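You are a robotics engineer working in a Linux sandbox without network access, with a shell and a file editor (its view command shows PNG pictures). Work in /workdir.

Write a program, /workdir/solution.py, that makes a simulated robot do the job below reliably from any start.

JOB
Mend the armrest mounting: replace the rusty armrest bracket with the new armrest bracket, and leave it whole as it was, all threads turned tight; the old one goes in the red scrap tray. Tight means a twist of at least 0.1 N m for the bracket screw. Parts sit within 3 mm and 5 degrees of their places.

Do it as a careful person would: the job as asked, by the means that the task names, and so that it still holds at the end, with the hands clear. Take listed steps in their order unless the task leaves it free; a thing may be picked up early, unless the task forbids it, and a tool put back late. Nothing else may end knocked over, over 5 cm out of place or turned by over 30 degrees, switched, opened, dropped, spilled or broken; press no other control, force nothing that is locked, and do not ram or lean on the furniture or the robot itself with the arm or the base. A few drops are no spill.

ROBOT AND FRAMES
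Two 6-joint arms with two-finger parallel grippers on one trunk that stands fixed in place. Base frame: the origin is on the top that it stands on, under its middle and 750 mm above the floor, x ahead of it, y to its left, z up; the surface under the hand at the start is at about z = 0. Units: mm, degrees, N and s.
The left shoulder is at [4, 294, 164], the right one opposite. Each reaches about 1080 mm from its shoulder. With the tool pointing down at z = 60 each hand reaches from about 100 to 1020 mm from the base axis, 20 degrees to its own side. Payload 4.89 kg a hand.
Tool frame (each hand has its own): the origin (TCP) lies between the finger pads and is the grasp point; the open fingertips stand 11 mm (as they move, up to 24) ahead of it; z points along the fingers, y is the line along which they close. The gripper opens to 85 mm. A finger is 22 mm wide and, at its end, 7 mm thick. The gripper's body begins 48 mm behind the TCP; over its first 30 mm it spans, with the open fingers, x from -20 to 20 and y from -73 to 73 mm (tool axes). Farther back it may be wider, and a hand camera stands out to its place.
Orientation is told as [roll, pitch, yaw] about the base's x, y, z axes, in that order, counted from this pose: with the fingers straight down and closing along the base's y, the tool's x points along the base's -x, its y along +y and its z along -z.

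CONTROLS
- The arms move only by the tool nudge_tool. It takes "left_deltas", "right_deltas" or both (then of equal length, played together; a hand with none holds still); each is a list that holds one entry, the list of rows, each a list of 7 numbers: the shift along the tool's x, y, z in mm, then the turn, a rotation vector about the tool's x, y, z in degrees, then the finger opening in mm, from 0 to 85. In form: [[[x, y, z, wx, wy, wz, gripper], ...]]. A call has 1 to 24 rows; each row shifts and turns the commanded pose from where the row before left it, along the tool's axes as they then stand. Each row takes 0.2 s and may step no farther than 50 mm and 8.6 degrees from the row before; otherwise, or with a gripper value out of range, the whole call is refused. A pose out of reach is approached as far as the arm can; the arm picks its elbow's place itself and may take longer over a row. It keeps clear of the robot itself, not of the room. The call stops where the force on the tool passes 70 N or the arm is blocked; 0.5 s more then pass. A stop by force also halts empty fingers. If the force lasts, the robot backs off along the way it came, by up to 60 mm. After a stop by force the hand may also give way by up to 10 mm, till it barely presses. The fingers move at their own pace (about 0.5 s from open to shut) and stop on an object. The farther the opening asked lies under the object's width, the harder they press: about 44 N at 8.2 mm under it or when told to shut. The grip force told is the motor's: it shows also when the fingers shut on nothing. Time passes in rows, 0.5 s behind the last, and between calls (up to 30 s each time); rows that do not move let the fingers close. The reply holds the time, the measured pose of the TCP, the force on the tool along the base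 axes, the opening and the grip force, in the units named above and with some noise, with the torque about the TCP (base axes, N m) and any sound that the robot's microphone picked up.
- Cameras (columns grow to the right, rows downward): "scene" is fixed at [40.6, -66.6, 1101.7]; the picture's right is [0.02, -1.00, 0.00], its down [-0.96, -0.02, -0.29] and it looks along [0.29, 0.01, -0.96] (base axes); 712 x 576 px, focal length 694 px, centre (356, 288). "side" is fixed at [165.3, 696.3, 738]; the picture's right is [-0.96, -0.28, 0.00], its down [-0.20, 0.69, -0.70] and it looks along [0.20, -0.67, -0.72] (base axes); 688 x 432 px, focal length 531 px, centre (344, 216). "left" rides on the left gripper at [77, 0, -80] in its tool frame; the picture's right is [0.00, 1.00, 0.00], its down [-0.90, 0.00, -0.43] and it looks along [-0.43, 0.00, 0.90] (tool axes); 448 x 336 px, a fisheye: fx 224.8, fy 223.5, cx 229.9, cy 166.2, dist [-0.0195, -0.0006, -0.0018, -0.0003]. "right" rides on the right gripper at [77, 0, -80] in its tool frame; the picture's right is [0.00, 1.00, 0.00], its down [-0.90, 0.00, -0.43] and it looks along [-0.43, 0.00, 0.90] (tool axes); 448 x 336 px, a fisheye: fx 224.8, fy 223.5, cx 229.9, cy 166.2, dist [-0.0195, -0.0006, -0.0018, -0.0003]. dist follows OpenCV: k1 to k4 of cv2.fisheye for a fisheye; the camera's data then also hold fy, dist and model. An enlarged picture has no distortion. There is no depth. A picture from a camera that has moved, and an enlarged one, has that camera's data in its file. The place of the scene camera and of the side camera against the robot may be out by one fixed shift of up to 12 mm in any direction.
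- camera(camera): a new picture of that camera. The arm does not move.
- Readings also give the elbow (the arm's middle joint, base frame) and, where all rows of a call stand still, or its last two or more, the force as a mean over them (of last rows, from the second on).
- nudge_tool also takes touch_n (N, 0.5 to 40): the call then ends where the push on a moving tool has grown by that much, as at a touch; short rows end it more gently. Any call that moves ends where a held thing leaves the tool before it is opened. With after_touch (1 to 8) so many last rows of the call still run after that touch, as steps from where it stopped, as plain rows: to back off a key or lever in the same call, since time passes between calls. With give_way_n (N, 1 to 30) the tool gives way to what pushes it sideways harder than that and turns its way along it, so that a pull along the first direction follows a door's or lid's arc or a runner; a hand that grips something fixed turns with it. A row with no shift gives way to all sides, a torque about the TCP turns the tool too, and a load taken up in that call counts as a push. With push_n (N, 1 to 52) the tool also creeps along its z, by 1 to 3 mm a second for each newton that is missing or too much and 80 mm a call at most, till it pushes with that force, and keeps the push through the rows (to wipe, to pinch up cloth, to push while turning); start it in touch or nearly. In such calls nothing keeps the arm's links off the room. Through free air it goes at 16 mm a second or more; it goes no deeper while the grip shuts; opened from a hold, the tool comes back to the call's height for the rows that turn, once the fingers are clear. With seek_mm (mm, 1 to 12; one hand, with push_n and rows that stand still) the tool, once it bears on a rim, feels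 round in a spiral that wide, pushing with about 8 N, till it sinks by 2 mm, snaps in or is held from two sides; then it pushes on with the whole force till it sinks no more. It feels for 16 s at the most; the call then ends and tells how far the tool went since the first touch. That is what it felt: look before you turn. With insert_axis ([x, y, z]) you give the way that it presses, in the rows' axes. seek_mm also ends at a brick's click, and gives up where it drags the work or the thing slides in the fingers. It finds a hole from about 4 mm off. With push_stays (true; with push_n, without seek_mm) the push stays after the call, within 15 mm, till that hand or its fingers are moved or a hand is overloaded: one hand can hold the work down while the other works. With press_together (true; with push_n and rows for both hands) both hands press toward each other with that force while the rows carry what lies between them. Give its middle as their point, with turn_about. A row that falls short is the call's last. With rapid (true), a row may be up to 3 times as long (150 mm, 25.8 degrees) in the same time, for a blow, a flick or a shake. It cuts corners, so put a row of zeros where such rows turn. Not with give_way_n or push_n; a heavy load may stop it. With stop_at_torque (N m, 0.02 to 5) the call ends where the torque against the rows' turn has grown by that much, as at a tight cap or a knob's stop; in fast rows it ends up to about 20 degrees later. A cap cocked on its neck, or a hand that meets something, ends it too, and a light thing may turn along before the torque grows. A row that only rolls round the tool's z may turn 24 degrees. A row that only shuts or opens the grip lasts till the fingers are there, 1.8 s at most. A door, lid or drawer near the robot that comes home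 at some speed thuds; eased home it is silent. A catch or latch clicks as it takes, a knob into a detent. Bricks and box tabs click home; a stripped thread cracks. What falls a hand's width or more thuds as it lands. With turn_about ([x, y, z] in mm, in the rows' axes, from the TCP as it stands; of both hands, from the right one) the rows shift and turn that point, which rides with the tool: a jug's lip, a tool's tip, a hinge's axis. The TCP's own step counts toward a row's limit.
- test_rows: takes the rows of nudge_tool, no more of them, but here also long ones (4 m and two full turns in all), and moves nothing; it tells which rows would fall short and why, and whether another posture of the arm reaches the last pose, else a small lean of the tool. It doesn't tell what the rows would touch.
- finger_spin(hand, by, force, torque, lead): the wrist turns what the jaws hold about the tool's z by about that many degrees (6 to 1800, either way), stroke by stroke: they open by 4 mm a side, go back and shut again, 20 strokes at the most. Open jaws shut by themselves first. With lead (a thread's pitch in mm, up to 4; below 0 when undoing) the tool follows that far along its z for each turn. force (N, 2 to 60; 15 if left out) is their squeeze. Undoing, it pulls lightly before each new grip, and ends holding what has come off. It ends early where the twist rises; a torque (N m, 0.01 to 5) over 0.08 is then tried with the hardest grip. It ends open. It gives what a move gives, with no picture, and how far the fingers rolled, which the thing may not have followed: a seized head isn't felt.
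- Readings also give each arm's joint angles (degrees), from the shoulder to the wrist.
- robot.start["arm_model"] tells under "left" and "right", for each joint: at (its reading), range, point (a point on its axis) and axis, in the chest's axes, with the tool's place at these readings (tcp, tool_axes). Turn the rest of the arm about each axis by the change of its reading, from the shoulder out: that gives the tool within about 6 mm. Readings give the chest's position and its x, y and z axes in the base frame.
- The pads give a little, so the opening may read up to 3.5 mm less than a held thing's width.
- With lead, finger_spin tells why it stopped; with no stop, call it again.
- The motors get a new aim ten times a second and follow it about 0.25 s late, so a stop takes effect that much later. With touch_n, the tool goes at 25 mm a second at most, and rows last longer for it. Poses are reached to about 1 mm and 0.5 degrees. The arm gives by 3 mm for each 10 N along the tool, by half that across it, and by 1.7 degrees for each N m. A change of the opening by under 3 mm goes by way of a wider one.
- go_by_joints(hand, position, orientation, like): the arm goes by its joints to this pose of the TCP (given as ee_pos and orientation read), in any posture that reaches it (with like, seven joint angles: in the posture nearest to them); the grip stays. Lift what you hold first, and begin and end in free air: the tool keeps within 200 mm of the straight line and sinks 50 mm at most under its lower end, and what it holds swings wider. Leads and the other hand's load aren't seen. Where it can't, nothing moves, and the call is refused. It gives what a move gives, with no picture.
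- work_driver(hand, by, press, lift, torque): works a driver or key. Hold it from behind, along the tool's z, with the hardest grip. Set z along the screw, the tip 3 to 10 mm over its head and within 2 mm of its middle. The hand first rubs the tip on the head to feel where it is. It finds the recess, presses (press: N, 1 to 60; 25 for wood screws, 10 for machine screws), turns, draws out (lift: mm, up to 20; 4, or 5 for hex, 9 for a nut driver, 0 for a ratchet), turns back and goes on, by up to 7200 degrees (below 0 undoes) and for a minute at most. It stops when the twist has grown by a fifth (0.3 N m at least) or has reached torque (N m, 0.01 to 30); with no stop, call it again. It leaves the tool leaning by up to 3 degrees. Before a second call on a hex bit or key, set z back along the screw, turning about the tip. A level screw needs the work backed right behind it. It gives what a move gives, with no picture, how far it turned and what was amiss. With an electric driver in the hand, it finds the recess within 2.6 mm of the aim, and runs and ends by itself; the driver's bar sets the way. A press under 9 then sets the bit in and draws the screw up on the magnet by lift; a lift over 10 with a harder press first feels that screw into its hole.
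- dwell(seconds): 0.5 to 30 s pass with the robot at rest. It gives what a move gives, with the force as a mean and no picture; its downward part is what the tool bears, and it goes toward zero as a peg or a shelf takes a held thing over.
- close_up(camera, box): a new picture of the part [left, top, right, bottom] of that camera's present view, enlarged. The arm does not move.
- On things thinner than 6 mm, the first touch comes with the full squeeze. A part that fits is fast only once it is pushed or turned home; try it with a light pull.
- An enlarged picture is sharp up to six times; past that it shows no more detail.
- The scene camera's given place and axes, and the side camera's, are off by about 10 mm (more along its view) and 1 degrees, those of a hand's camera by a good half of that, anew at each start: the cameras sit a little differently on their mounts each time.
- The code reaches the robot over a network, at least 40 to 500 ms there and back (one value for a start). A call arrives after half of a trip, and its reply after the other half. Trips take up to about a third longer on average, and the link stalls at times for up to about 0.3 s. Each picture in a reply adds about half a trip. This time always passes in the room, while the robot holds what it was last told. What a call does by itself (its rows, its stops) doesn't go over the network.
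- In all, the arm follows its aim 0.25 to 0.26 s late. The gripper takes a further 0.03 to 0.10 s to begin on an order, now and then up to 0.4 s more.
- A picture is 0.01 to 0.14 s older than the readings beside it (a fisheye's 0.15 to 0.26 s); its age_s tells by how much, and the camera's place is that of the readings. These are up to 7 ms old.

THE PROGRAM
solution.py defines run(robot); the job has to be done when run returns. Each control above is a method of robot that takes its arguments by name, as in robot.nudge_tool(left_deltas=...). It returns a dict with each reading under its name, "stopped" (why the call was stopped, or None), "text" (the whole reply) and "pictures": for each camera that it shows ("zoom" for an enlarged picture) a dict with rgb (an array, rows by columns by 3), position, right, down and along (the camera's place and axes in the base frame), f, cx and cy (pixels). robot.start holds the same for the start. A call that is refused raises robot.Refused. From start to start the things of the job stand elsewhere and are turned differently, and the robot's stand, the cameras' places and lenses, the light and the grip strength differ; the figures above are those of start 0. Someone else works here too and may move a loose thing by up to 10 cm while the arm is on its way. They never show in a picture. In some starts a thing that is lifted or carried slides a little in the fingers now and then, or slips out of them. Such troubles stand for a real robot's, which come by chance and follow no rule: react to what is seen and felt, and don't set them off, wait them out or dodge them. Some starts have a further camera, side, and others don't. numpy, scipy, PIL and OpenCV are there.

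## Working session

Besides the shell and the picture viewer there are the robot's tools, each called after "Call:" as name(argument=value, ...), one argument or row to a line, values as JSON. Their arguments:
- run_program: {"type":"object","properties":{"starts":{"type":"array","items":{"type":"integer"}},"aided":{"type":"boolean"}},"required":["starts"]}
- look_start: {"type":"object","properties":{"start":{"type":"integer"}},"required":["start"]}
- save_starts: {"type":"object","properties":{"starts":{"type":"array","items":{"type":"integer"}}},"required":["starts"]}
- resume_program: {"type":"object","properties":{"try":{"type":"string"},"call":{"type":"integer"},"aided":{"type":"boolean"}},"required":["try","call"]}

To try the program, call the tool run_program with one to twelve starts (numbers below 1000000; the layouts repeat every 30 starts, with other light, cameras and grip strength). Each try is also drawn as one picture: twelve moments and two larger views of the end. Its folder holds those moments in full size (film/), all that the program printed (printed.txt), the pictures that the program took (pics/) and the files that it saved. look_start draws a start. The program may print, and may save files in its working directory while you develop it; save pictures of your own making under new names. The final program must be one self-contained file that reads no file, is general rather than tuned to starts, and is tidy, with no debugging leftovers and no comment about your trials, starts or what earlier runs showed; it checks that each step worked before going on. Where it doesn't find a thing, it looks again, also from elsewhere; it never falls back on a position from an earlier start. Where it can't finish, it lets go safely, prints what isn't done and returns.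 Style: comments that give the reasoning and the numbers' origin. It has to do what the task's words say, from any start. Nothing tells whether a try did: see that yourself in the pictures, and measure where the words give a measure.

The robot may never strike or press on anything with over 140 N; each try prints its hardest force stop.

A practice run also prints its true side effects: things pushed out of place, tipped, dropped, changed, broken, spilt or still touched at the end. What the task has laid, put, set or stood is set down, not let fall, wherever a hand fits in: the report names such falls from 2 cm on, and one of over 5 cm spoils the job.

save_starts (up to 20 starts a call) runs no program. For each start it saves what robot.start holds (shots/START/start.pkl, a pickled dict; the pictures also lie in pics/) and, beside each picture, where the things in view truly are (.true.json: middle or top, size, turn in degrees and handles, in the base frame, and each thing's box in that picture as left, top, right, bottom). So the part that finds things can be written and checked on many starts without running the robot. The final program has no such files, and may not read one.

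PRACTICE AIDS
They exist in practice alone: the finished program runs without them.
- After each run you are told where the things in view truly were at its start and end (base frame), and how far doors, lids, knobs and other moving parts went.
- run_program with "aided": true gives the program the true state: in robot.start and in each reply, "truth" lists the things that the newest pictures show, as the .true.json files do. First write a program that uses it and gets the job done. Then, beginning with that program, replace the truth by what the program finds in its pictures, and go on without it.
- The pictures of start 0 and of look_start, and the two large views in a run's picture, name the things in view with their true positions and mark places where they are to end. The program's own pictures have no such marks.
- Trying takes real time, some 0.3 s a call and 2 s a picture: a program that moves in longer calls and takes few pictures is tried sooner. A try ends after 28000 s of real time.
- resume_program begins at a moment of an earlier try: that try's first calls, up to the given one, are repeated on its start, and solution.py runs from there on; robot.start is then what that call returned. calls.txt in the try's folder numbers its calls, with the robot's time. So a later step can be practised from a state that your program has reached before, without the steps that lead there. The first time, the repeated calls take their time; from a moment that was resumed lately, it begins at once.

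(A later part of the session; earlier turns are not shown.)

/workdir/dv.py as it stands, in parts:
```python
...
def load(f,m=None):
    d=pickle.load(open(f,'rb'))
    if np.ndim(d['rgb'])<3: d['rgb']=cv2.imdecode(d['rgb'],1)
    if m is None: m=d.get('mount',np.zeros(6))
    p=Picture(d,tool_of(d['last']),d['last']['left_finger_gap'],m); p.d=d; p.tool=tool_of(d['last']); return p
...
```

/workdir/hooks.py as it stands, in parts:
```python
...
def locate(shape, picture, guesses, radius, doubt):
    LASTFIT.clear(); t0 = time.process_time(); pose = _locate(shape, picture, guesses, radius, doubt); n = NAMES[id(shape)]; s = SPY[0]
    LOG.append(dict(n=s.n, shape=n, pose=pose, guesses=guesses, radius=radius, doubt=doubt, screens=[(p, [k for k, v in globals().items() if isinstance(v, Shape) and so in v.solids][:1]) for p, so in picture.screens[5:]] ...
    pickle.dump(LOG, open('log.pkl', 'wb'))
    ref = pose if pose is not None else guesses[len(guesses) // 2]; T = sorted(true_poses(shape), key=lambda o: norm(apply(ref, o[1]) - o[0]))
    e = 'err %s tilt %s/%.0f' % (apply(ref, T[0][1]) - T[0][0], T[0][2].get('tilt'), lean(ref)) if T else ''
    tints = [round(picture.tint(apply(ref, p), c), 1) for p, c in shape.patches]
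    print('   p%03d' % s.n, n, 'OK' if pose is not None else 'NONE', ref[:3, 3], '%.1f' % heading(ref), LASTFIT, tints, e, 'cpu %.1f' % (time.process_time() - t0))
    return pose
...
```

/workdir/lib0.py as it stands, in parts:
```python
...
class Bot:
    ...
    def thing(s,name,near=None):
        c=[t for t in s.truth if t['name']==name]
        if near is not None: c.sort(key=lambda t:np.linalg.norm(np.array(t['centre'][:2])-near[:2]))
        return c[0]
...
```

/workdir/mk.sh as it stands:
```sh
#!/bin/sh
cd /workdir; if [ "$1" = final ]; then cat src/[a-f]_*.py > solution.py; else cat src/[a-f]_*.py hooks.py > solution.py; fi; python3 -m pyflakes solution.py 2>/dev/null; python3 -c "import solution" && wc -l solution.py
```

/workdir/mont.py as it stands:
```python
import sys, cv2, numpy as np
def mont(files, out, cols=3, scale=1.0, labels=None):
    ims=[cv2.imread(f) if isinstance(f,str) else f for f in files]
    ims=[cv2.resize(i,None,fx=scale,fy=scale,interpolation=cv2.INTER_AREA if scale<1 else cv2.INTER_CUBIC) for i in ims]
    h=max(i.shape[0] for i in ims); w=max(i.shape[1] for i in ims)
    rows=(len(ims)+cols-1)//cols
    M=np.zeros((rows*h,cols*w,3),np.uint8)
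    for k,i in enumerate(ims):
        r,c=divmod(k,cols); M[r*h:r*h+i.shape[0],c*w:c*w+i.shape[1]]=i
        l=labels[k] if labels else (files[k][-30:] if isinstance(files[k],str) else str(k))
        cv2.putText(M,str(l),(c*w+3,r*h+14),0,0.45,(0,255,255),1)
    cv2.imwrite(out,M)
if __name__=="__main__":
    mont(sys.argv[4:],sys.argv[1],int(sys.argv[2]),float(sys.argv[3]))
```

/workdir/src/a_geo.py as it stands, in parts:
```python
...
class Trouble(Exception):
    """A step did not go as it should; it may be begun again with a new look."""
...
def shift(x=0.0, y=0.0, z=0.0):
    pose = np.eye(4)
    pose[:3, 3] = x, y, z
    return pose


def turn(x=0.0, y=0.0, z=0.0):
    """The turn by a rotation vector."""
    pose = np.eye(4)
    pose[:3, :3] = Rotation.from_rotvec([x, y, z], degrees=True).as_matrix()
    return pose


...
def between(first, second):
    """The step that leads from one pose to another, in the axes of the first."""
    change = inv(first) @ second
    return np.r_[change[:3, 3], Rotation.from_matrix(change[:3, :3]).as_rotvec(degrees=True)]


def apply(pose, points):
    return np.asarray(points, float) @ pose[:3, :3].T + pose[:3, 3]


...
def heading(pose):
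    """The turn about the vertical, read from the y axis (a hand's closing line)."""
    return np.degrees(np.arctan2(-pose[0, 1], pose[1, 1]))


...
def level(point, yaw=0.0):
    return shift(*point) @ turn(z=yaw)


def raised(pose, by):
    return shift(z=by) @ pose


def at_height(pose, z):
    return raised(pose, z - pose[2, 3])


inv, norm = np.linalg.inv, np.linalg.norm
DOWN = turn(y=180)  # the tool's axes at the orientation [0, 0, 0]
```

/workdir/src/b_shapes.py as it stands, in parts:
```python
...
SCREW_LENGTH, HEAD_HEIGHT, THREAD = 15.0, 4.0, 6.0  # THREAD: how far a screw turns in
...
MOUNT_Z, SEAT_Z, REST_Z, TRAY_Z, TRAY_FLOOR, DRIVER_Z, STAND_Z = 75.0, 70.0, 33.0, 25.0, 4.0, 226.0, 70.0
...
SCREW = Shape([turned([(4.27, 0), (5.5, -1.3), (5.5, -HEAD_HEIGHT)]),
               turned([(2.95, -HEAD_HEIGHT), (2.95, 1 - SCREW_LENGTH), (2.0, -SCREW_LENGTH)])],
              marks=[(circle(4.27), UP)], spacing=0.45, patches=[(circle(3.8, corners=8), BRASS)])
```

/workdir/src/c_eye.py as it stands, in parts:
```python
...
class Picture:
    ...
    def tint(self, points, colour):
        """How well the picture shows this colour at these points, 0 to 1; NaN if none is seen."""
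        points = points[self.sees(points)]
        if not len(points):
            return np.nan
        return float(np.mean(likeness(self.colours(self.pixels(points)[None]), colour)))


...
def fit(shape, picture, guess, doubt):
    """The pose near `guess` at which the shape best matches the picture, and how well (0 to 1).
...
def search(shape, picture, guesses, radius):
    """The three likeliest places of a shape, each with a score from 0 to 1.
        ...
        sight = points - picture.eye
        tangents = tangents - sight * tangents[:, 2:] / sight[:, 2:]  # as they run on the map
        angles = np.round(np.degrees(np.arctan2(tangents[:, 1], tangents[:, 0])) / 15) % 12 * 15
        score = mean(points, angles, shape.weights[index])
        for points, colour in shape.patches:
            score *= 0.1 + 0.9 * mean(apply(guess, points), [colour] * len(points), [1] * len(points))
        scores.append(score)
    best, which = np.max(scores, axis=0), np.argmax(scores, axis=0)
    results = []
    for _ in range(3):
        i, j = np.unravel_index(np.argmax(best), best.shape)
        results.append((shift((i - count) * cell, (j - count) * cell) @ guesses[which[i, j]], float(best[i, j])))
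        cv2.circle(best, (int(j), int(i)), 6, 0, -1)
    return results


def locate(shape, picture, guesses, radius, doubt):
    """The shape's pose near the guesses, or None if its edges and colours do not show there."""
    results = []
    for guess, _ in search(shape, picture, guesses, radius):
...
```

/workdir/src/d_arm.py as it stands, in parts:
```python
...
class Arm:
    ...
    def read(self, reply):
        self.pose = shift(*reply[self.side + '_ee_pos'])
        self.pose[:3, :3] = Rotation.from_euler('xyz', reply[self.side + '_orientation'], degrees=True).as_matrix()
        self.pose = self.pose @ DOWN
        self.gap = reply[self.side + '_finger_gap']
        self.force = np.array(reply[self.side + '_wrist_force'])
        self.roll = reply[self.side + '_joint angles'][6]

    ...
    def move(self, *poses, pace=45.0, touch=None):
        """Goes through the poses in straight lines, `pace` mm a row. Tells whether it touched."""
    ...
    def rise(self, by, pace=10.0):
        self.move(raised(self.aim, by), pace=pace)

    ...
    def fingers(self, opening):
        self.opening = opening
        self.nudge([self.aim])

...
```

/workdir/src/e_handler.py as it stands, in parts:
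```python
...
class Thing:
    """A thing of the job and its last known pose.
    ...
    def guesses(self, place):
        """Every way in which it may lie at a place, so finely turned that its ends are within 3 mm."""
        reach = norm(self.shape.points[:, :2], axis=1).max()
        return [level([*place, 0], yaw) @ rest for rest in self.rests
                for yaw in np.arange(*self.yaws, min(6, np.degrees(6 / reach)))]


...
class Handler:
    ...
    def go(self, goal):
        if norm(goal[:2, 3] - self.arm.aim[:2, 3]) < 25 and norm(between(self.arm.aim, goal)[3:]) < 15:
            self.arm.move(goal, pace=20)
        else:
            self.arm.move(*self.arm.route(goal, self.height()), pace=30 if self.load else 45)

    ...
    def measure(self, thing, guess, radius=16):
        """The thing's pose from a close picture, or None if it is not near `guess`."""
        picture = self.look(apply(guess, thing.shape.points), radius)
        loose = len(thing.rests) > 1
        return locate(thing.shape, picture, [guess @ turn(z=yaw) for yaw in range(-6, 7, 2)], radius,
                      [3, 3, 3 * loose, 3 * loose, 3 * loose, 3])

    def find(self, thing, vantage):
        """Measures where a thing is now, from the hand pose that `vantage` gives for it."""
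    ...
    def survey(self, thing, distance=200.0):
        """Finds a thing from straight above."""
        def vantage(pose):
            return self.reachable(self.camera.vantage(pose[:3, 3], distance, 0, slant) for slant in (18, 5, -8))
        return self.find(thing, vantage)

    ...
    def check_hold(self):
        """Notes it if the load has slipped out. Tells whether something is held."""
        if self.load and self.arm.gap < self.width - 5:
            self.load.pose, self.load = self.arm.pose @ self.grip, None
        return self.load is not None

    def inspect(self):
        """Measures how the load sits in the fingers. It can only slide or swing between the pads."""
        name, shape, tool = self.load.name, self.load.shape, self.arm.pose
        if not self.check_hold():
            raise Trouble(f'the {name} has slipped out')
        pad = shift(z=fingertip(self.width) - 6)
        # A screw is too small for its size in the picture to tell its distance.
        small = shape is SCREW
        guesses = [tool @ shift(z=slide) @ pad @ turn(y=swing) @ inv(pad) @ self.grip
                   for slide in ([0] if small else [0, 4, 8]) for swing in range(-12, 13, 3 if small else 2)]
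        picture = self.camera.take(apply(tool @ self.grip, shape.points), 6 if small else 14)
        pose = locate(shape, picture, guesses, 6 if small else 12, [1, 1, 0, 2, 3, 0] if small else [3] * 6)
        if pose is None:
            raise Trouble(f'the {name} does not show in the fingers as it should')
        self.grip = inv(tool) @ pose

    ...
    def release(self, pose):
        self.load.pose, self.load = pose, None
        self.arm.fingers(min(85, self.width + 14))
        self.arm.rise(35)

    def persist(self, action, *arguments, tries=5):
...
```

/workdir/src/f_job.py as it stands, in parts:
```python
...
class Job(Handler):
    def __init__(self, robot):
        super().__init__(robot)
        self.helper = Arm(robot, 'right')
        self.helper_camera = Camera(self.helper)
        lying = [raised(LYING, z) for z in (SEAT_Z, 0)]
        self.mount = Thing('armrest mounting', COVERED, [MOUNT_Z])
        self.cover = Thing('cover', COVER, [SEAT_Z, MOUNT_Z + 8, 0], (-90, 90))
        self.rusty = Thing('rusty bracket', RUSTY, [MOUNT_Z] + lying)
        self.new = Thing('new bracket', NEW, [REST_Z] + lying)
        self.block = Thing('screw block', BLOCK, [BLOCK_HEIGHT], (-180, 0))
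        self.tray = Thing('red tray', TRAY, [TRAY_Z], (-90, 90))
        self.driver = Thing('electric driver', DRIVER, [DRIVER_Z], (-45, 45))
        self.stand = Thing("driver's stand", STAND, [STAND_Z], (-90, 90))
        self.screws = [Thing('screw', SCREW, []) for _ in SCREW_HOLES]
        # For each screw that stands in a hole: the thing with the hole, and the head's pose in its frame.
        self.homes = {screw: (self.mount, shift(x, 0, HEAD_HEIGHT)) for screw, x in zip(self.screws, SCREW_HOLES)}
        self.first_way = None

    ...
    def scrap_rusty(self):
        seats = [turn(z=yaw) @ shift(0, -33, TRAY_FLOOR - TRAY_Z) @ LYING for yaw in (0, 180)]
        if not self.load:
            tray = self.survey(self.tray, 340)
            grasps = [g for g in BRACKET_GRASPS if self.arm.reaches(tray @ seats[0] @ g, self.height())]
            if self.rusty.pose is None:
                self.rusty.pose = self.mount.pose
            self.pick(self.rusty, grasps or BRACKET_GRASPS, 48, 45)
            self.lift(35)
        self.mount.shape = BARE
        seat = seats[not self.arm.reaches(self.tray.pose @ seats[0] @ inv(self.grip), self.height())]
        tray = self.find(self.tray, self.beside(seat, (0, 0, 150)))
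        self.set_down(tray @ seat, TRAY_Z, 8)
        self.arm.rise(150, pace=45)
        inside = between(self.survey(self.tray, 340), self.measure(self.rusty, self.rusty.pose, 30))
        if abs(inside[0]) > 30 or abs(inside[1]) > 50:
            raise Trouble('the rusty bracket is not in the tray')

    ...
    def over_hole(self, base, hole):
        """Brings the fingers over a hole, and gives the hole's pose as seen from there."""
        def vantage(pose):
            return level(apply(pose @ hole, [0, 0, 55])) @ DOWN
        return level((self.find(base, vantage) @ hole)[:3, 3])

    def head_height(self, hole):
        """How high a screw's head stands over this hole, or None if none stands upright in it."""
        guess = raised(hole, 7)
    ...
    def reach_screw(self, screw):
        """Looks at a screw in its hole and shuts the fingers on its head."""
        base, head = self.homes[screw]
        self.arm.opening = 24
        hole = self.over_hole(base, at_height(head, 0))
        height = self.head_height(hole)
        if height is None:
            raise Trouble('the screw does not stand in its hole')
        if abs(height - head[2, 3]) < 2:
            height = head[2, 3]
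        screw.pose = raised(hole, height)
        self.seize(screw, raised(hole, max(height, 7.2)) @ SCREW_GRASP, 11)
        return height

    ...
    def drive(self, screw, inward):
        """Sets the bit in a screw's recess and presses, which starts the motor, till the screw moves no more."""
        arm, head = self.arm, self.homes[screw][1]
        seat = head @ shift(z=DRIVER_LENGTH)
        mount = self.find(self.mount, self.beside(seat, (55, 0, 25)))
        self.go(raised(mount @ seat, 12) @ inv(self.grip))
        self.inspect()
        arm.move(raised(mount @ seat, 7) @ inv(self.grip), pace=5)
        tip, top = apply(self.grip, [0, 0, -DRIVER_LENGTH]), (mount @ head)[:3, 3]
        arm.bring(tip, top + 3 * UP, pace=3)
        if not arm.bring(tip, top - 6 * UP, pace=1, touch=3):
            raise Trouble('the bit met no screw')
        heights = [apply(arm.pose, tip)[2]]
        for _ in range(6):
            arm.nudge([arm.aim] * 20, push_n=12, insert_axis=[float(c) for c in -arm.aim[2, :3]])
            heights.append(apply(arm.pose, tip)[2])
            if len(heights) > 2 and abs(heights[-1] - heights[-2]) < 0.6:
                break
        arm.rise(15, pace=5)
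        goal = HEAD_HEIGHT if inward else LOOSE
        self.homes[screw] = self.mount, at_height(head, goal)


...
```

```bash
cd /workdir; cut -c1-230 runs/025_start4/dev.txt | head -70
```

```text
   p004 BLOCK OK [457.1 188.5  17.8] -89.9 [0.99] [1.0] err [-7.9 -1.5  5.8] tilt 0/1 cpu 0.1
   p005 BLOCK OK [457.3 188.3  17.6] -89.9 [0.98] [1.0] err [-7.7 -1.6  5.6] tilt 0/1 cpu 0.0
   p006 BLOCK OK [463.4 197.6  18.3] -90.0 [0.96] [1.0] err [-1.7  7.7  6.3] tilt 0/1 cpu 0.1
   p007 BLOCK OK [463.8 194.9  20.5] -90.0 [0.97] [1.0] err [-1.2  5.   8.5] tilt 0/1 cpu 0.0
   p008 BLOCK OK [455.9 188.4  14.5] -89.7 [1.0] [1.0] err [-9.2 -1.5  2.5] tilt 0/1 cpu 0.0
   p009 BLOCK OK [465.2 180.9  17.5] -89.8 [0.94] [1.0] err [ 0.2 -9.1  5.5] tilt 0/1 cpu 0.1
   p010 BLOCK OK [465.3 182.9  19.7] -90.0 [1.0] [1.0] err [ 0.3 -7.1  7.7] tilt 0/1 cpu 0.0
   p011 BLOCK OK [456.7 188.5  17.1] -89.8 [1.0] [1.0] err [-8.3 -1.5  5.1] tilt 0/1 cpu 0.0
   calib [ 0.8  3.8  9.3 -0.3 -0.   0.1] [465.7 189.3  11.7] 0.95
done: the things found   [t 43, call 35]
   p012 COVERED OK [405.8   4.5  75. ] -0.1 [0.96] [1.0, 1.0] err [ 0.9 -0.5  0. ] tilt 0/0 cpu 0.1
   p013 COVER OK [405.4   4.3  74.1] -0.1 [1.0] [1.0] err [ 0.3 -0.7 -1.4] tilt 0/0 cpu 0.0
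      > heard: pop t 69.8
      grip t 69.8 [405.5, 5.3, 100.5] [-0.1, -0.5, -0.6] F [-1.0, 0.3, 0.3] T [-0.01, -0.01, 0.0] gap 31.9 
   p014 COVER OK [ 443.6 -103.9   82.1] -0.2 [0.9] [1.0] err [ 0.6 -0.9 -1.4] tilt 0/0 cpu 0.1
      touch t 79.9 [445.3, -106.0, 95.4] [-0.2, -0.4, -0.1] F [0.6, -0.9, -0.8] T [0.0, 0.01, 0.0] gap 31.9 ose now lies on the row's line, as far along as the tool got
      release: off [-0.1 -1.1 -1.1 -0.3 -0.2  0.4]
done: the cover taken off   [t 82, call 55]
   p015 DRIVER OK [340.9 545.1 226. ] -10.4 [0.95] [1.0] err [0.9 0.1 0. ] tilt None/0 cpu 0.1
      grip t 94.8 [340.6, 544.2, 206.7] [0.0, 0.2, -10.4] F [0.3, -0.1, -0.6] T [0.02, 0.01, -0.01] gap 42.0 
   p016 DRIVER OK [417.5  35.9 451.3] 44.3 [0.82] [1.0] err [2.8 1.4 0.3] tilt None/1 cpu 0.3
   p018 RUSTY OK [405.6   4.4  75. ] -0.2 [0.86] [1.0, 1.0] err [ 0.7 -0.6  0. ] tilt 0/0 cpu 0.1
   p019 DRIVER OK [342.6   4.  306.7] -0.3 [0.96] [1.0] err [ 1.1 -0.8 -0.3] tilt None/1 cpu 0.3
      grip t 121.0 [340.0, 4.4, 287.6] [-0.1, 0.4, 0.4] F [0.0, 0.5, -3.3] T [0.01, 0.0, 0.01] gap 42.0 
      touch t 124.4 [339.3, 5.8, 277.0] [-0.1, 0.3, 0.4] F [0.8, -0.6, -2.7] T [-0.07, -0.08, 0.01] gap 42.0 ose now lies on the row's line, as far along as the tool got
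      push t 129.1 [339.5, 6.3, 282.7] [-0.3, 0.2, 0.4] F [0.2, -0.3, 9.7] T [-0.02, -0.08, 0.02] gap 42.0 
      push t 133.8 [339.4, 6.3, 282.7] [-0.3, 0.3, 0.4] F [0.9, -0.2, 8.7] T [-0.03, -0.05, 0.0] gap 42.0 
   p020 RUSTY OK [405.8   4.7  75. ] -0.1 [0.95] [1.0, 1.0] err [ 0.8 -0.3  0. ] tilt 0/0 cpu 0.1
   p021 DRIVER OK [404.7   5.7 309.7] -0.2 [0.95] [1.0] err [ 0.5 -0.5 -0.3] tilt None/0 cpu 0.3
      grip t 141.0 [405.5, 5.7, 286.6] [0.1, 0.2, 0.0] F [-0.2, 0.4, -2.0] T [0.01, 0.02, -0.01] gap 42.0 
      touch t 144.2 [405.6, 4.7, 277.8] [0.2, 0.4, 0.0] F [0.0, -0.2, -2.2] T [0.01, -0.01, -0.01] gap 42.0 ose now lies on the row's line, as far along as the tool got
      push t 148.9 [406.0, 3.7, 282.4] [-0.2, 0.1, -0.1] F [-0.9, -0.2, 11.7] T [0.32, -0.03, -0.01] gap 42.0 
      push t 153.6 [406.5, 3.8, 282.4] [-0.3, 0.2, 0.0] F [-0.8, 0.4, 8.8] T [0.12, 0.1, 0.0] gap 42.0 
   p022 RUSTY OK [405.6   4.5  75. ] -0.1 [0.87] [1.0, 1.0] err [ 0.7 -0.5  0. ] tilt 0/0 cpu 0.1
   p023 DRIVER OK [470.3   4.6 312.7] 0.5 [0.96] [1.0] err [ 0.1 -0.4  0.7] tilt None/1 cpu 0.3
      touch t 164.6 [470.0, 5.8, 277.5] [-0.7, -0.4, -0.4] F [0.0, 0.9, -3.1] T [0.08, -0.11, -0.03] gap 42.0 ose now lies on the row's line, as far along as the tool got
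      push t 169.3 [470.5, 5.9, 283.2] [-0.7, -0.4, -0.4] F [0.2, 0.8, 8.4] T [0.09, 0.08, 0.04] gap 42.0 
      push t 174.0 [470.5, 5.8, 283.2] [-0.7, -0.5, -0.4] F [0.7, 0.5, 8.5] T [0.12, 0.01, 0.04] gap 42.0 
   p024 STAND OK [341.1 544.2  70. ] -11.2 [0.96] [1.0] err [ 1.3 -0.9  0. ] tilt 0/0 cpu 0.1
   p025 DRIVER OK [339.9 543.3 301.1] -11.2 [0.96] [1.0] err [ 1.7 -0.7  0.1] tilt None/0 cpu 0.3
      touch t 195.6 [340.8, 544.6, 206.6] [-0.3, 0.0, -11.2] F [-0.6, 0.1, -2.3] T [-0.02, 0.07, -0.03] gap 42.0 ose now lies on the row's line, as far along as the tool got
      release: off [ 0.2 -0.7 -0.   0.3 -0.  -0. ]
done: the screws undone   [t 198, call 112]
      STOP t 200.9 [444.1, 324.5, 243.1] [0.5, 0.0, -7.2] F [0.1, 0.1, -0.1] T [-0.05, -0.01, -0.03] gap 23.7 ng left the tool; the commanded pose is now the measured one
trouble: stopped in row 10 (left hand): the held thing left the tool; the commanded pose is now the measured one   [t 201, call 113]
   p026 RUSTY NONE [405.6   4.5  75. ] -0.1 [0.35, 0.31, 0.32] [0.9, nan] err [ 0.7 -0.5  0. ] tilt 0/0 cpu 0.2
   p028 RUSTY NONE [405.7   5.   75. ] 0.9 [0.26, 0.34, 0.32] [0.9, nan] err [0.3 0.  0. ] tilt 0/0 cpu 0.2
   p029 RUSTY NONE [ 606.8 -269.3   75. ] -89.5 [0.38, 0.29, 0.25] [0.9, 0.9] err [ 226.8 -299.1    0. ] tilt 0/0 cpu 0.2
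trouble: it is out of reach   [t 219, call 127]
   p030 RUSTY NONE [405.6   4.5  75. ] -0.1 [0.35, 0.34, 0.27] [0.9, nan] err [ 0.7 -0.5  0. ] tilt 0/0 cpu 0.2
   p032 RUSTY NONE [406.4   5.   75. ] 0.9 [0.29, 0.3, 0.27] [0.9, nan] err [1. 0. 0.] tilt 0/0 cpu 0.2
   p033 RUSTY NONE [ 607.3 -269.6   75. ] -89.5 [0.41, 0.33, 0.28] [0.9, nan] err [ 227.3 -299.4    0. ] tilt 0/0 cpu 0.2
trouble: it is out of reach   [t 238, call 141]
   p034 RUSTY NONE [405.6   4.5  75. ] -0.1 [0.38, 0.33, 0.34] [1.0, nan] err [ 0.7 -0.5  0. ] tilt 0/0 cpu 0.2
   p036 RUSTY NONE [407.4   3.6  75. ] 0.9 [0.22, 0.28, 0.31] [0.9, nan] err [ 2.  -1.4  0. ] tilt 0/0 cpu 0.2
   p037 RUSTY NONE [ 606.9 -275.3   75. ] -89.5 [0.28, 0.28, 0.3] [0.9, 0.9] err [ 226.9 -305.1    0. ] tilt 0/0 cpu 0.3
trouble: it is out of reach   [t 256, call 155]
   p038 RUSTY NONE [405.6   4.5  75. ] -0.1 [0.35, 0.33, 0.33] [0.9, nan] err [ 0.7 -0.5  0. ] tilt 0/0 cpu 0.2
   p040 RUSTY NONE [406.3   4.1  75. ] 0.9 [0.39, 0.28, 0.3] [0.9, nan] err [ 0.9 -0.9  0. ] tilt 0/0 cpu 0.2
   p041 RUSTY NONE [ 606.2 -272.4   75. ] -89.5 [0.28, 0.39, 0.29] [0.8, 0.8] err [ 226.2 -302.2    0. ] tilt 0/0 cpu 0.2
trouble: it is out of reach   [t 275, call 169]
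stopped: it is out of reach   [t 278, call 171]
not done: screw 1 taken out; screw 2 taken out; screw 3 taken out; the rusty bracket in the tray; the new bracket on the pins; screw 1 put in; screw 2 put in; screw 3 put in; the screws driven home; screw 1 tight; screw 2 tight; s
```

```bash
cd /workdir; cut -c1-230 runs/025_start7/dev.txt | sed -n 18,110p
```

```text
      release: off [ 0.6  0.2 -0.3  0.  -0.1 -0. ]
done: the cover taken off   [t 77, call 55]
   p015 DRIVER OK [343.3 551.3 226. ] 4.3 [0.85] [1.0] err [0.3 2.3 0. ] tilt None/0 cpu 0.1
      grip t 88.3 [342.9, 551.0, 206.6] [-0.1, 0.3, 4.4] F [0.3, 0.8, 2.4] T [0.01, -0.01, 0.01] gap 42.5 
   p016 DRIVER OK [418.   38.7 451.2] 44.3 [0.82] [1.0] err [5.9 5.8 2.5] tilt None/3 cpu 0.2
   p018 RUSTY OK [405.1   5.1  75. ] 0.2 [0.66, 0.9] [0.8, 0.7] err [0.1 0.1 0. ] tilt 0/0 cpu 0.2
   p019 DRIVER OK [337.5   6.3 310.9] 0.3 [0.77] [1.0] err [ 7.9 -0.   1.9] tilt None/0 cpu 0.3
      touch t 116.9 [338.6, 4.5, 275.8] [0.7, 2.6, 0.9] F [-0.2, 0.2, -2.7] T [-0.02, -0.01, -0.02] gap 42.5 ose now lies on the row's line, as far along as the tool got
      push t 121.5 [340.1, 3.1, 275.7] [-0.5, 2.4, 1.0] F [-0.4, -2.7, 9.9] T [-0.54, -0.18, -0.02] gap 42.5 
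      push t 126.1 [339.5, 3.5, 275.7] [-0.4, 2.3, 1.0] F [0.9, -2.0, 10.9] T [-0.49, -0.19, 0.0] gap 42.5 
   p020 RUSTY OK [405.4   4.5  75. ] 0.8 [0.97] [1.0, 1.0] err [ 0.1 -0.5  0. ] tilt 0/0 cpu 0.1
   p021 DRIVER OK [404.7   3.6 311. ] 1.4 [0.76] [1.0] err [8.7 0.8 2. ] tilt None/0 cpu 0.3
      touch t 136.2 [406.5, 3.9, 275.8] [0.5, 2.9, 1.3] F [0.4, 0.7, -3.2] T [0.02, 0.01, 0.01] gap 42.5 ose now lies on the row's line, as far along as the tool got
      push t 140.8 [407.5, 2.2, 275.8] [-0.7, 2.2, 1.2] F [1.2, -1.8, 9.3] T [-0.47, -0.22, 0.01] gap 42.5 
      push t 145.4 [407.7, 2.5, 275.8] [-0.7, 2.3, 1.2] F [1.3, -2.2, 9.2] T [-0.47, -0.2, 0.03] gap 42.5 
   p022 RUSTY OK [405.2   4.5  75. ] 0.3 [0.94] [1.0, 1.0] err [ 0.  -0.5  0. ] tilt 0/0 cpu 0.1
   p023 DRIVER OK [470.2   4.3 311.2] 0.2 [0.75] [1.0] err [8.  0.  2.2] tilt None/0 cpu 0.3
      touch t 155.6 [472.1, 4.7, 275.7] [0.5, 2.9, 0.4] F [0.3, 0.1, -2.9] T [-0.03, 0.02, 0.01] gap 41.9 ose now lies on the row's line, as far along as the tool got
      push t 160.2 [473.7, 2.6, 275.6] [-0.8, 2.2, 0.4] F [2.6, -2.4, 10.4] T [-0.52, -0.19, 0.03] gap 41.9 
      push t 164.8 [473.2, 2.8, 275.6] [-0.7, 2.2, 0.4] F [2.3, -3.1, 7.7] T [-0.63, -0.18, 0.07] gap 41.9 
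   p024 STAND OK [344.  549.9  70. ] 2.6 [0.91] [1.0] err [-0.1 -0.2  0. ] tilt 0/0 cpu 0.1
   p025 DRIVER OK [344.6 549.9 298. ] 3.3 [0.76] [1.0] err [8.2 0.7 2. ] tilt None/1 cpu 0.3
      grip t 178.3 [344.8, 549.6, 278.7] [-0.1, 3.1, 2.3] F [0.2, 0.5, -3.2] T [-0.02, -0.02, -0.05] gap 41.9 
      touch t 180.7 [345.7, 549.8, 275.0] [-0.1, 3.1, 2.3] F [-0.4, -0.4, -2.5] T [0.0, -0.01, 0.0] gap 41.9 ose now lies on the row's line, as far along as the tool got
trouble: the electric driver stopped 66.2 mm short of its place   [t 181, call 109]
   p026 STAND OK [343.9 550.   70. ] 2.7 [0.92] [1.0] err [-0.1  0.   0. ] tilt 0/0 cpu 0.1
   p027 DRIVER OK [344.2 549.9 302.9] 2.8 [0.76] [1.0] err [8.4 0.2 1.9] tilt None/0 cpu 0.3
      touch t 191.3 [345.1, 549.6, 274.9] [0.1, 2.8, 2.5] F [-0.3, 0.2, -3.4] T [-0.01, -0.02, -0.02] gap 41.9 ose now lies on the row's line, as far along as the tool got
trouble: the electric driver stopped 66.3 mm short of its place   [t 191, call 118]
   p028 STAND OK [344.2 550.   70. ] 2.7 [0.93] [1.0] err [0.2 0.  0. ] tilt 0/0 cpu 0.1
   p029 DRIVER OK [343.3 549.  302.8] 2.9 [0.75, 0.46, 0.34] [1.0] err [8.2 1.5 3.8] tilt None/0 cpu 0.4
      touch t 201.9 [346.8, 550.1, 275.1] [0.0, 3.1, 2.6] F [-0.2, 0.2, -2.1] T [-0.02, 0.01, -0.01] gap 41.9 ose now lies on the row's line, as far along as the tool got
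trouble: the electric driver stopped 67.4 mm short of its place   [t 202, call 127]
   p030 STAND OK [344. 550.  70.] 2.8 [0.93] [1.0] err [-0.1  0.1  0. ] tilt 0/0 cpu 0.1
   p031 DRIVER OK [346.3 549.  299.3] 2.4 [0.98] [1.0] err [-0.   0.1  0.5] tilt None/2 cpu 0.3
      grip t 209.9 [344.0, 549.1, 281.0] [0.1, 0.1, 2.8] F [0.4, -0.4, -3.5] T [0.03, 0.02, 0.0] gap 41.9 
      touch t 216.9 [343.2, 550.0, 211.2] [0.0, 0.2, 2.8] F [0.1, -0.2, -2.0] T [-0.03, 0.03, -0.03] gap 41.9 ose now lies on the row's line, as far along as the tool got
      release: off [-0.7  0.5  0.4 -0.1 -0.1  0.1]
done: the screws undone   [t 219, call 139]
   p032 RUSTY NONE [405.2   4.5  75. ] 0.3 [0.36, 0.35, 0.27] [1.0, nan] err [ 0.  -0.5  0. ] tilt 0/0 cpu 0.2
   p034 RUSTY NONE [406.5   5.2  75. ] 0.9 [0.34, 0.35, 0.31] [1.0, nan] err [1.1 0.2 0. ] tilt 0/0 cpu 0.2
   p035 RUSTY NONE [ 605.6 -108.8   75. ] -89.5 [0.33, 0.44, 0.35] [1.0, 1.0] err [ 225.6 -138.6    0. ] tilt 0/0 cpu 0.2
   p037 RUSTY OK [405.    6.5  75. ] -0.8 [0.22, 0.26, 0.54] [1.0, nan] err [0.3 1.4 0. ] tilt 0/0 cpu 0.2
   p038 SCREW OK [337.2   5.4  82. ] -0.0 [0.96] [1.0] err [-1.8  0.4  2.5] tilt 0/0 cpu 0.1
      grip t 248.7 [340.3, 7.2, 102.9] [0.0, -0.1, -0.1] F [-1.4, -1.0, 4.9] T [-0.02, 0.04, 0.03] gap 0.0 
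trouble: the fingers shut to 0 mm, not on the screw   [t 249, call 158]
   p039 RUSTY NONE [405.    6.5  75. ] -0.8 [0.29, 0.36, 0.19] [1.0, nan] err [0.3 1.4 0. ] tilt 0/0 cpu 0.2
   p041 RUSTY NONE [405.3   4.5  75. ] 0.9 [0.23, 0.33, 0.2] [1.0, nan] err [-0.1 -0.5  0. ] tilt 0/0 cpu 0.2
   p042 RUSTY NONE [605.6 -90.1  75. ] -89.5 [0.38, 0.45, 0.32] [1.0, 1.0] err [ 225.6 -119.9    0. ] tilt 0/0 cpu 0.2
   p044 RUSTY NONE [406.2   6.7  75. ] 0.9 [0.31, 0.3, 0.27] [1.0, nan] err [0.8 1.7 0. ] tilt 0/0 cpu 0.2
   p045 RUSTY NONE [ 606.1 -182.4   75. ] -89.5 [0.36, 0.39, 0.34] [0.9, 1.0] err [ 226.1 -212.2    0. ] tilt 0/0 cpu 0.2
trouble: it is out of reach   [t 274, call 179]
   p046 RUSTY NONE [405.    6.5  75. ] -0.8 [0.35, 0.3, 0.32] [1.0, nan] err [0.3 1.4 0. ] tilt 0/0 cpu 0.2
   p048 RUSTY NONE [405.9   5.4  75. ] 0.9 [0.32, 0.19, 0.4] [1.0, nan] err [0.5 0.4 0. ] tilt 0/0 cpu 0.2
   p049 RUSTY NONE [ 606.5 -126.2   75. ] -89.5 [0.36, 0.37, 0.36] [0.9, 1.0] err [ 226.5 -156.     0. ] tilt 0/0 cpu 0.2
   p051 RUSTY OK [405.5   6.3  75. ] -0.4 [0.32, 0.61, 0.31] [1.0, nan] err [0.7 1.3 0. ] tilt 0/0 cpu 0.2
   p052 SCREW OK [337.7   5.7  82. ] -0.0 [0.96] [1.0] err [-1.3  0.7  2.5] tilt 0/0 cpu 0.1
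      grip t 303.8 [339.9, 5.8, 100.5] [-0.1, 0.1, -0.2] F [0.4, -4.7, 0.5] T [-0.08, 0.02, -0.02] gap 10.3 
      STOP t 305.8 [339.6, 6.9, 115.5] [0.2, 0.2, -0.1] F [0.3, 0.9, -0.2] T [-0.02, 0.03, -0.02] gap 0.0 ng left the tool; the commanded pose is now the measured one
trouble: stopped in row 5 (left hand): the held thing left the tool; the commanded pose is now the measured one   [t 306, call 201]
   p053 RUSTY NONE [405.5   6.3  75. ] -0.4 [0.25, 0.28, 0.25] [1.0, nan] err [ 0.7 -0.7  0. ] tilt 0/0 cpu 0.2
   p055 RUSTY NONE [406.6   6.   75. ] 0.9 [0.27, 0.27, 0.21] [1.0, nan] err [ 1.2 -1.   0. ] tilt 0/0 cpu 0.2
   p056 RUSTY NONE [605.  -75.3  75. ] -89.5 [0.35, 0.42, 0.31] [1.0, nan] err [ 225.  -107.1    0. ] tilt 0/0 cpu 0.2
   p058 RUSTY NONE [406.9   8.5  75. ] 0.9 [0.25, 0.28, 0.19] [1.0, nan] err [1.5 1.5 0. ] tilt 0/0 cpu 0.2
   p059 RUSTY NONE [ 605.  -205.3   75. ] -89.5 [0.37, 0.25, 0.33] [1.0, 1.0] err [ 225.  -237.1    0. ] tilt 0/0 cpu 0.2
trouble: it is out of reach   [t 330, call 222]
   p060 RUSTY NONE [405.5   6.3  75. ] -0.4 [0.3, 0.27, 0.26] [1.0, nan] err [ 0.7 -0.7  0. ] tilt 0/0 cpu 0.2
   p062 RUSTY NONE [405.6   6.5  75. ] 0.9 [0.24, 0.25, 0.29] [1.0, nan] err [ 0.2 -0.5  0. ] tilt 0/0 cpu 0.2
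   p063 RUSTY NONE [605.7 -75.   75. ] -89.5 [0.39, 0.4, 0.41] [1.0, 1.0] err [ 225.7 -106.8    0. ] tilt 0/0 cpu 0.2
   p065 RUSTY NONE [406.8   7.4  75. ] 0.9 [0.31, 0.3, 0.18] [1.0, nan] err [1.4 0.4 0. ] tilt 0/0 cpu 0.2
   p066 RUSTY NONE [ 606.8 -213.9   75. ] -89.5 [0.28, 0.23, 0.25] [1.0, 1.0] err [ 226.8 -245.7    0. ] tilt 0/0 cpu 0.2
trouble: it is out of reach   [t 358, call 243]
stopped: it is out of reach   [t 361, call 245]
not done: screw 1 taken out; screw 2 taken out; screw 3 taken out; the rusty bracket in the tray; the new bracket on the pins; screw 1 put in; screw 2 put in; screw 3 put in; the screws driven home; screw 1 tight; screw 2 tight; s
```

View /workdir/runs/025_start4/film.png

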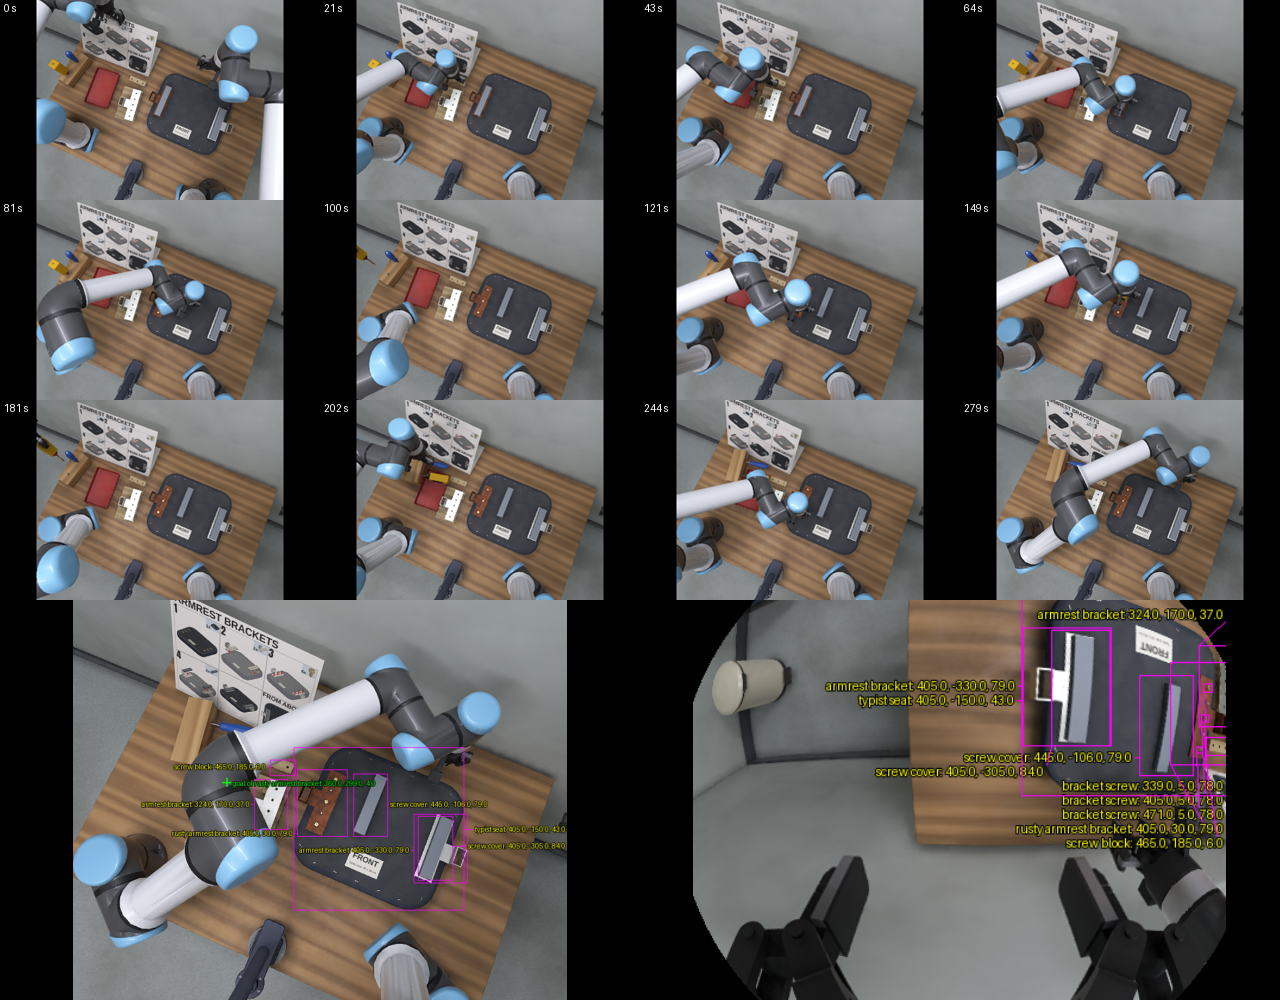

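```bash
cd /workdir; cat pv.py; cat dv.py; python3 pv.py 025_start7 19 31 32 37
```

```text
"""pv.py run n n n ... : draws logged fits"""
import sys
from dv import *
def show(run,ns,cols=4,size=340,out='v/a.png'):
    run=run if '/' in run else glob.glob('runs/'+run+'*')[0]
    LOG=pickle.load(open(run+'/log.pkl','rb')); ims=[]
    for n in ns:
        p=load(f'{run}/p{n:03d}.pkl'); it=[]
        for l in LOG:
            if l['n']==n:
                for T,nm in l['screens']:
                    if nm: p.behind(globals()[nm[0]],T)
                it.append((globals()[l['shape']],l['pose'] if l['pose'] is not None else l['guesses'][len(l['guesses'])//2]))
        ims.append(draw(p,it,size/max(p.rgb.shape)))
    mont(ims,out,cols,1,[str(n) for n in ns])
if __name__=='__main__': show(sys.argv[1],[int(a) for a in sys.argv[2:]])
"""offline helpers"""
import pickle,glob,numpy as np,cv2
from mont import mont
for f in sorted(glob.glob('/workdir/src/[a-f]_*.py')): exec(compile(open(f).read(),f,'exec'))
def tool_of(l,h='left'):
    T=shift(*l[h+'_ee_pos']); T[:3,:3]=Rotation.from_euler('xyz',l[h+'_orientation'],degrees=True).as_matrix(); return T@DOWN
def load(f,m=None):
    d=pickle.load(open(f,'rb'))
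    if np.ndim(d['rgb'])<3: d['rgb']=cv2.imdecode(d['rgb'],1)
    if m is None: m=d.get('mount',np.zeros(6))
    p=Picture(d,tool_of(d['last']),d['last']['left_finger_gap'],m); p.d=d; p.tool=tool_of(d['last']); return p
def u8(o): return np.ascontiguousarray(np.clip(np.nan_to_num(o),0,255).astype('u1')[...,::-1])
def draw(p,items,z=1.5,grip=False,gain=1.):
    im=cv2.resize(u8(np.asarray(p.d['rgb'],float)*gain),None,fx=z,fy=z,interpolation=cv2.INTER_CUBIC)
    for sh,T in items:
        e=Edges(p,sh,T,.7); px=p.pixels(apply(T,e.points)); ok=(np.abs(e.misses(T))<np.maximum(.4,e.scale))&(e.clear>.3)
        for q,o in zip(px,ok): cv2.circle(im,tuple(((q+.5)*z*16-8).astype(int).tolist()),int(8*z),(0,255,0) if o else (255,0,255),-1,cv2.LINE_AA,4)
    if grip:
        for T,s in p.screens[1:]:
            for a,b,_,_ in s.edges():
                u=p.pixels(apply(T,[a,b]))*z; cv2.line(im,tuple(u[0].astype(int).tolist()),tuple(u[1].astype(int).tolist()),(255,255,0),1)
    return im
def ortho(p,T,hx,hy,res):
    a,b=np.meshgrid(np.arange(-hx,hx+1e-6,res),np.arange(-hy,hy+1e-6,res)); return p.colours(p.pixels(apply(T,np.stack([a,-b,0*a],-1))))
def tpose(t):
    n=t['name']; c=np.array(t['centre'],float); y=t['yaw']
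    if 'armrest bracket' in n: return level(c,y+90)@shift(0,-25,-4)
    if n=='screw cover': return level(c,y+90)@shift(z=-8.5)
    if n=='screw block': return level(c,y)@shift(z=6)
    if 'tray' in n: return level([c[0],c[1],25],y+90)
    if n.startswith('electric'): return level(c,y)@shift(z=67)
np.set_printoptions(precision=2,suppress=True,linewidth=170)
```

View /workdir/v/a.png

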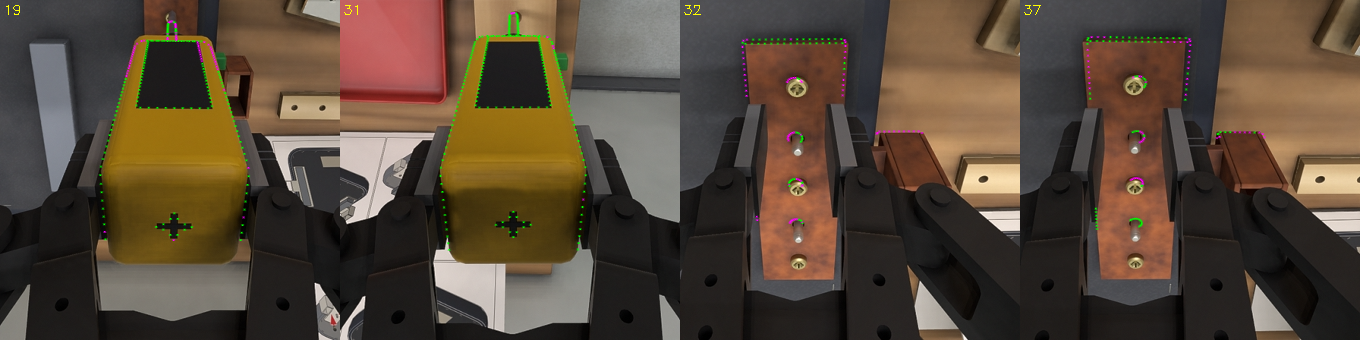

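```bash
cd /workdir; python3 - <<'E'
import re
def sub(f,a,b):
    s=open(f).read(); assert s.count(a)==1,(f,a,s.count(a)); open(f,'w').write(s.replace(a,b))
sub('src/c_eye.py','''    results = []
    for guess, _ in search(shape, picture, guesses, radius):
        pose, share = fit(shape, picture, guess, doubt)
        tints = [picture.tint(apply(pose, points), colour) for points, colour in shape.patches]
        if not any(tint < 0.4 for tint in tints):
            results.append((share, pose))
        if share > 0.75 and results:
            break
    share, pose = max(results, key=lambda result: result[0], default=(0, None))
    return pose if share > 0.5 else None
''','''    best, most = None, 0.5
    for guess in [hit for hit, _ in search(shape, picture, guesses, radius)] + guesses:
        pose, share = fit(shape, picture, guess, doubt)
        tints = [picture.tint(apply(pose, points), colour) for points, colour in shape.patches]
        if share > most and not any(tint < 0.4 for tint in tints):
            best, most = pose, share
        if most > 0.88:
            break
    return best
''')
sub('src/e_handler.py','''        if self.load and self.arm.gap < self.width - 5:
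            self.load.pose, self.load = self.arm.pose @ self.grip, None
''','''        if self.load and self.arm.gap < self.width - 5:
            thing, fallen, self.load = self.load, self.arm.pose @ self.grip, None
            if norm(fallen[:2, 3] - thing.pose[:2, 3]) > 20:  # else it is back where it came from
                thing.pose = level([*fallen[:2, 3], 0], heading(fallen)) @ thing.rests[0]
''')
sub('src/e_handler.py','''        self.load.pose, self.load = pose, None
        self.arm.fingers(min(85, self.width + 14))
        self.arm.rise(35)
''','''        """Lets go of the load, which lies at `pose`, and rises till the fingertips are clear of it."""
        top = apply(pose, self.load.shape.points)[:, 2].max()
        self.load.pose, self.load = pose, None
        self.arm.fingers(min(85, self.width + 14))
        self.arm.move(at_height(self.arm.aim, top + 55), pace=12)
''')
sub('src/e_handler.py','''        guesses = [tool @ shift(z=slide) @ pad @ turn(y=swing) @ inv(pad) @ self.grip
                   for slide in ([0] if small else [0, 4, 8]) for swing in range(-12, 13, 3 if small else 2)]''',
'''        guesses = [tool @ shift(z=slide) @ pad @ turn(y=swing) @ inv(pad) @ self.grip
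                   for slide in ([0] if small else [0, 4, 8]) for swing in sorted(range(-12, 13, 3), key=abs)]''')
sub('src/f_job.py','''        def vantage(pose):
            return level(apply(pose @ hole, [0, 0, 55])) @ DOWN
        return level((self.find(base, vantage) @ hole)[:3, 3])
''','''        def vantage(pose):
            # The fingers hide what lies ahead of them, so they stand past the thing's middle.
            x, y, z = (pose @ hole)[:3, 3]
            return level([max(x, pose[0, 3] + 30), y, z + 65]) @ DOWN
        return level((self.find(base, vantage) @ hole)[:3, 3])
''')
sub('src/f_job.py',"Thing('screw', SCREW, [])","Thing('screw', SCREW, [SEAT_Z])")
sub('src/f_job.py','''        height = self.head_height(hole)
        if height is None:
            raise Trouble('the screw does not stand in its hole')
        if abs''','''        self.go(raised(hole, 55) @ DOWN)
        height = self.head_height(hole)
        if height is None:
            raise Trouble('the screw does not stand in its hole')
        if abs''')
sub('src/f_job.py','''        arm.rise(15, pace=5)
''','''        arm.rise(15, pace=5)
        if (heights[0] - heights[-1]) * (1 if inward else -1) < THREAD / 2:
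            raise Trouble('the screw has not followed the driver')
''')
sub('src/f_job.py','''        inside = between(self.survey(self.tray, 340), self.measure(self.rusty, self.rusty.pose, 30))
''','''        inside = between(self.survey(self.tray, 340), self.survey(self.rusty, 300))
''')
sub('hooks.py',"ref = pose if pose is not None else guesses[len(guesses) // 2]","ref = pose if pose is not None else guesses[0]")
sub('hooks.py',"LASTFIT, tints","(LASTFIT if len(LASTFIT) < 5 else LASTFIT[:3] + [len(LASTFIT), max(LASTFIT)]), tints")
sub('src/e_handler.py',"[guess @ turn(z=yaw) for yaw in range(-6, 7, 2)]","[guess @ turn(z=yaw) for yaw in (0, -2, 2, -4, 4, -6, 6)]")
sub('pv.py',"l['guesses'][len(l['guesses'])//2]","l['guesses'][0]")
E
./mk.sh; python3 pv.py 025_start4 26 18 22 24
```

```text
1233 solution.py
```

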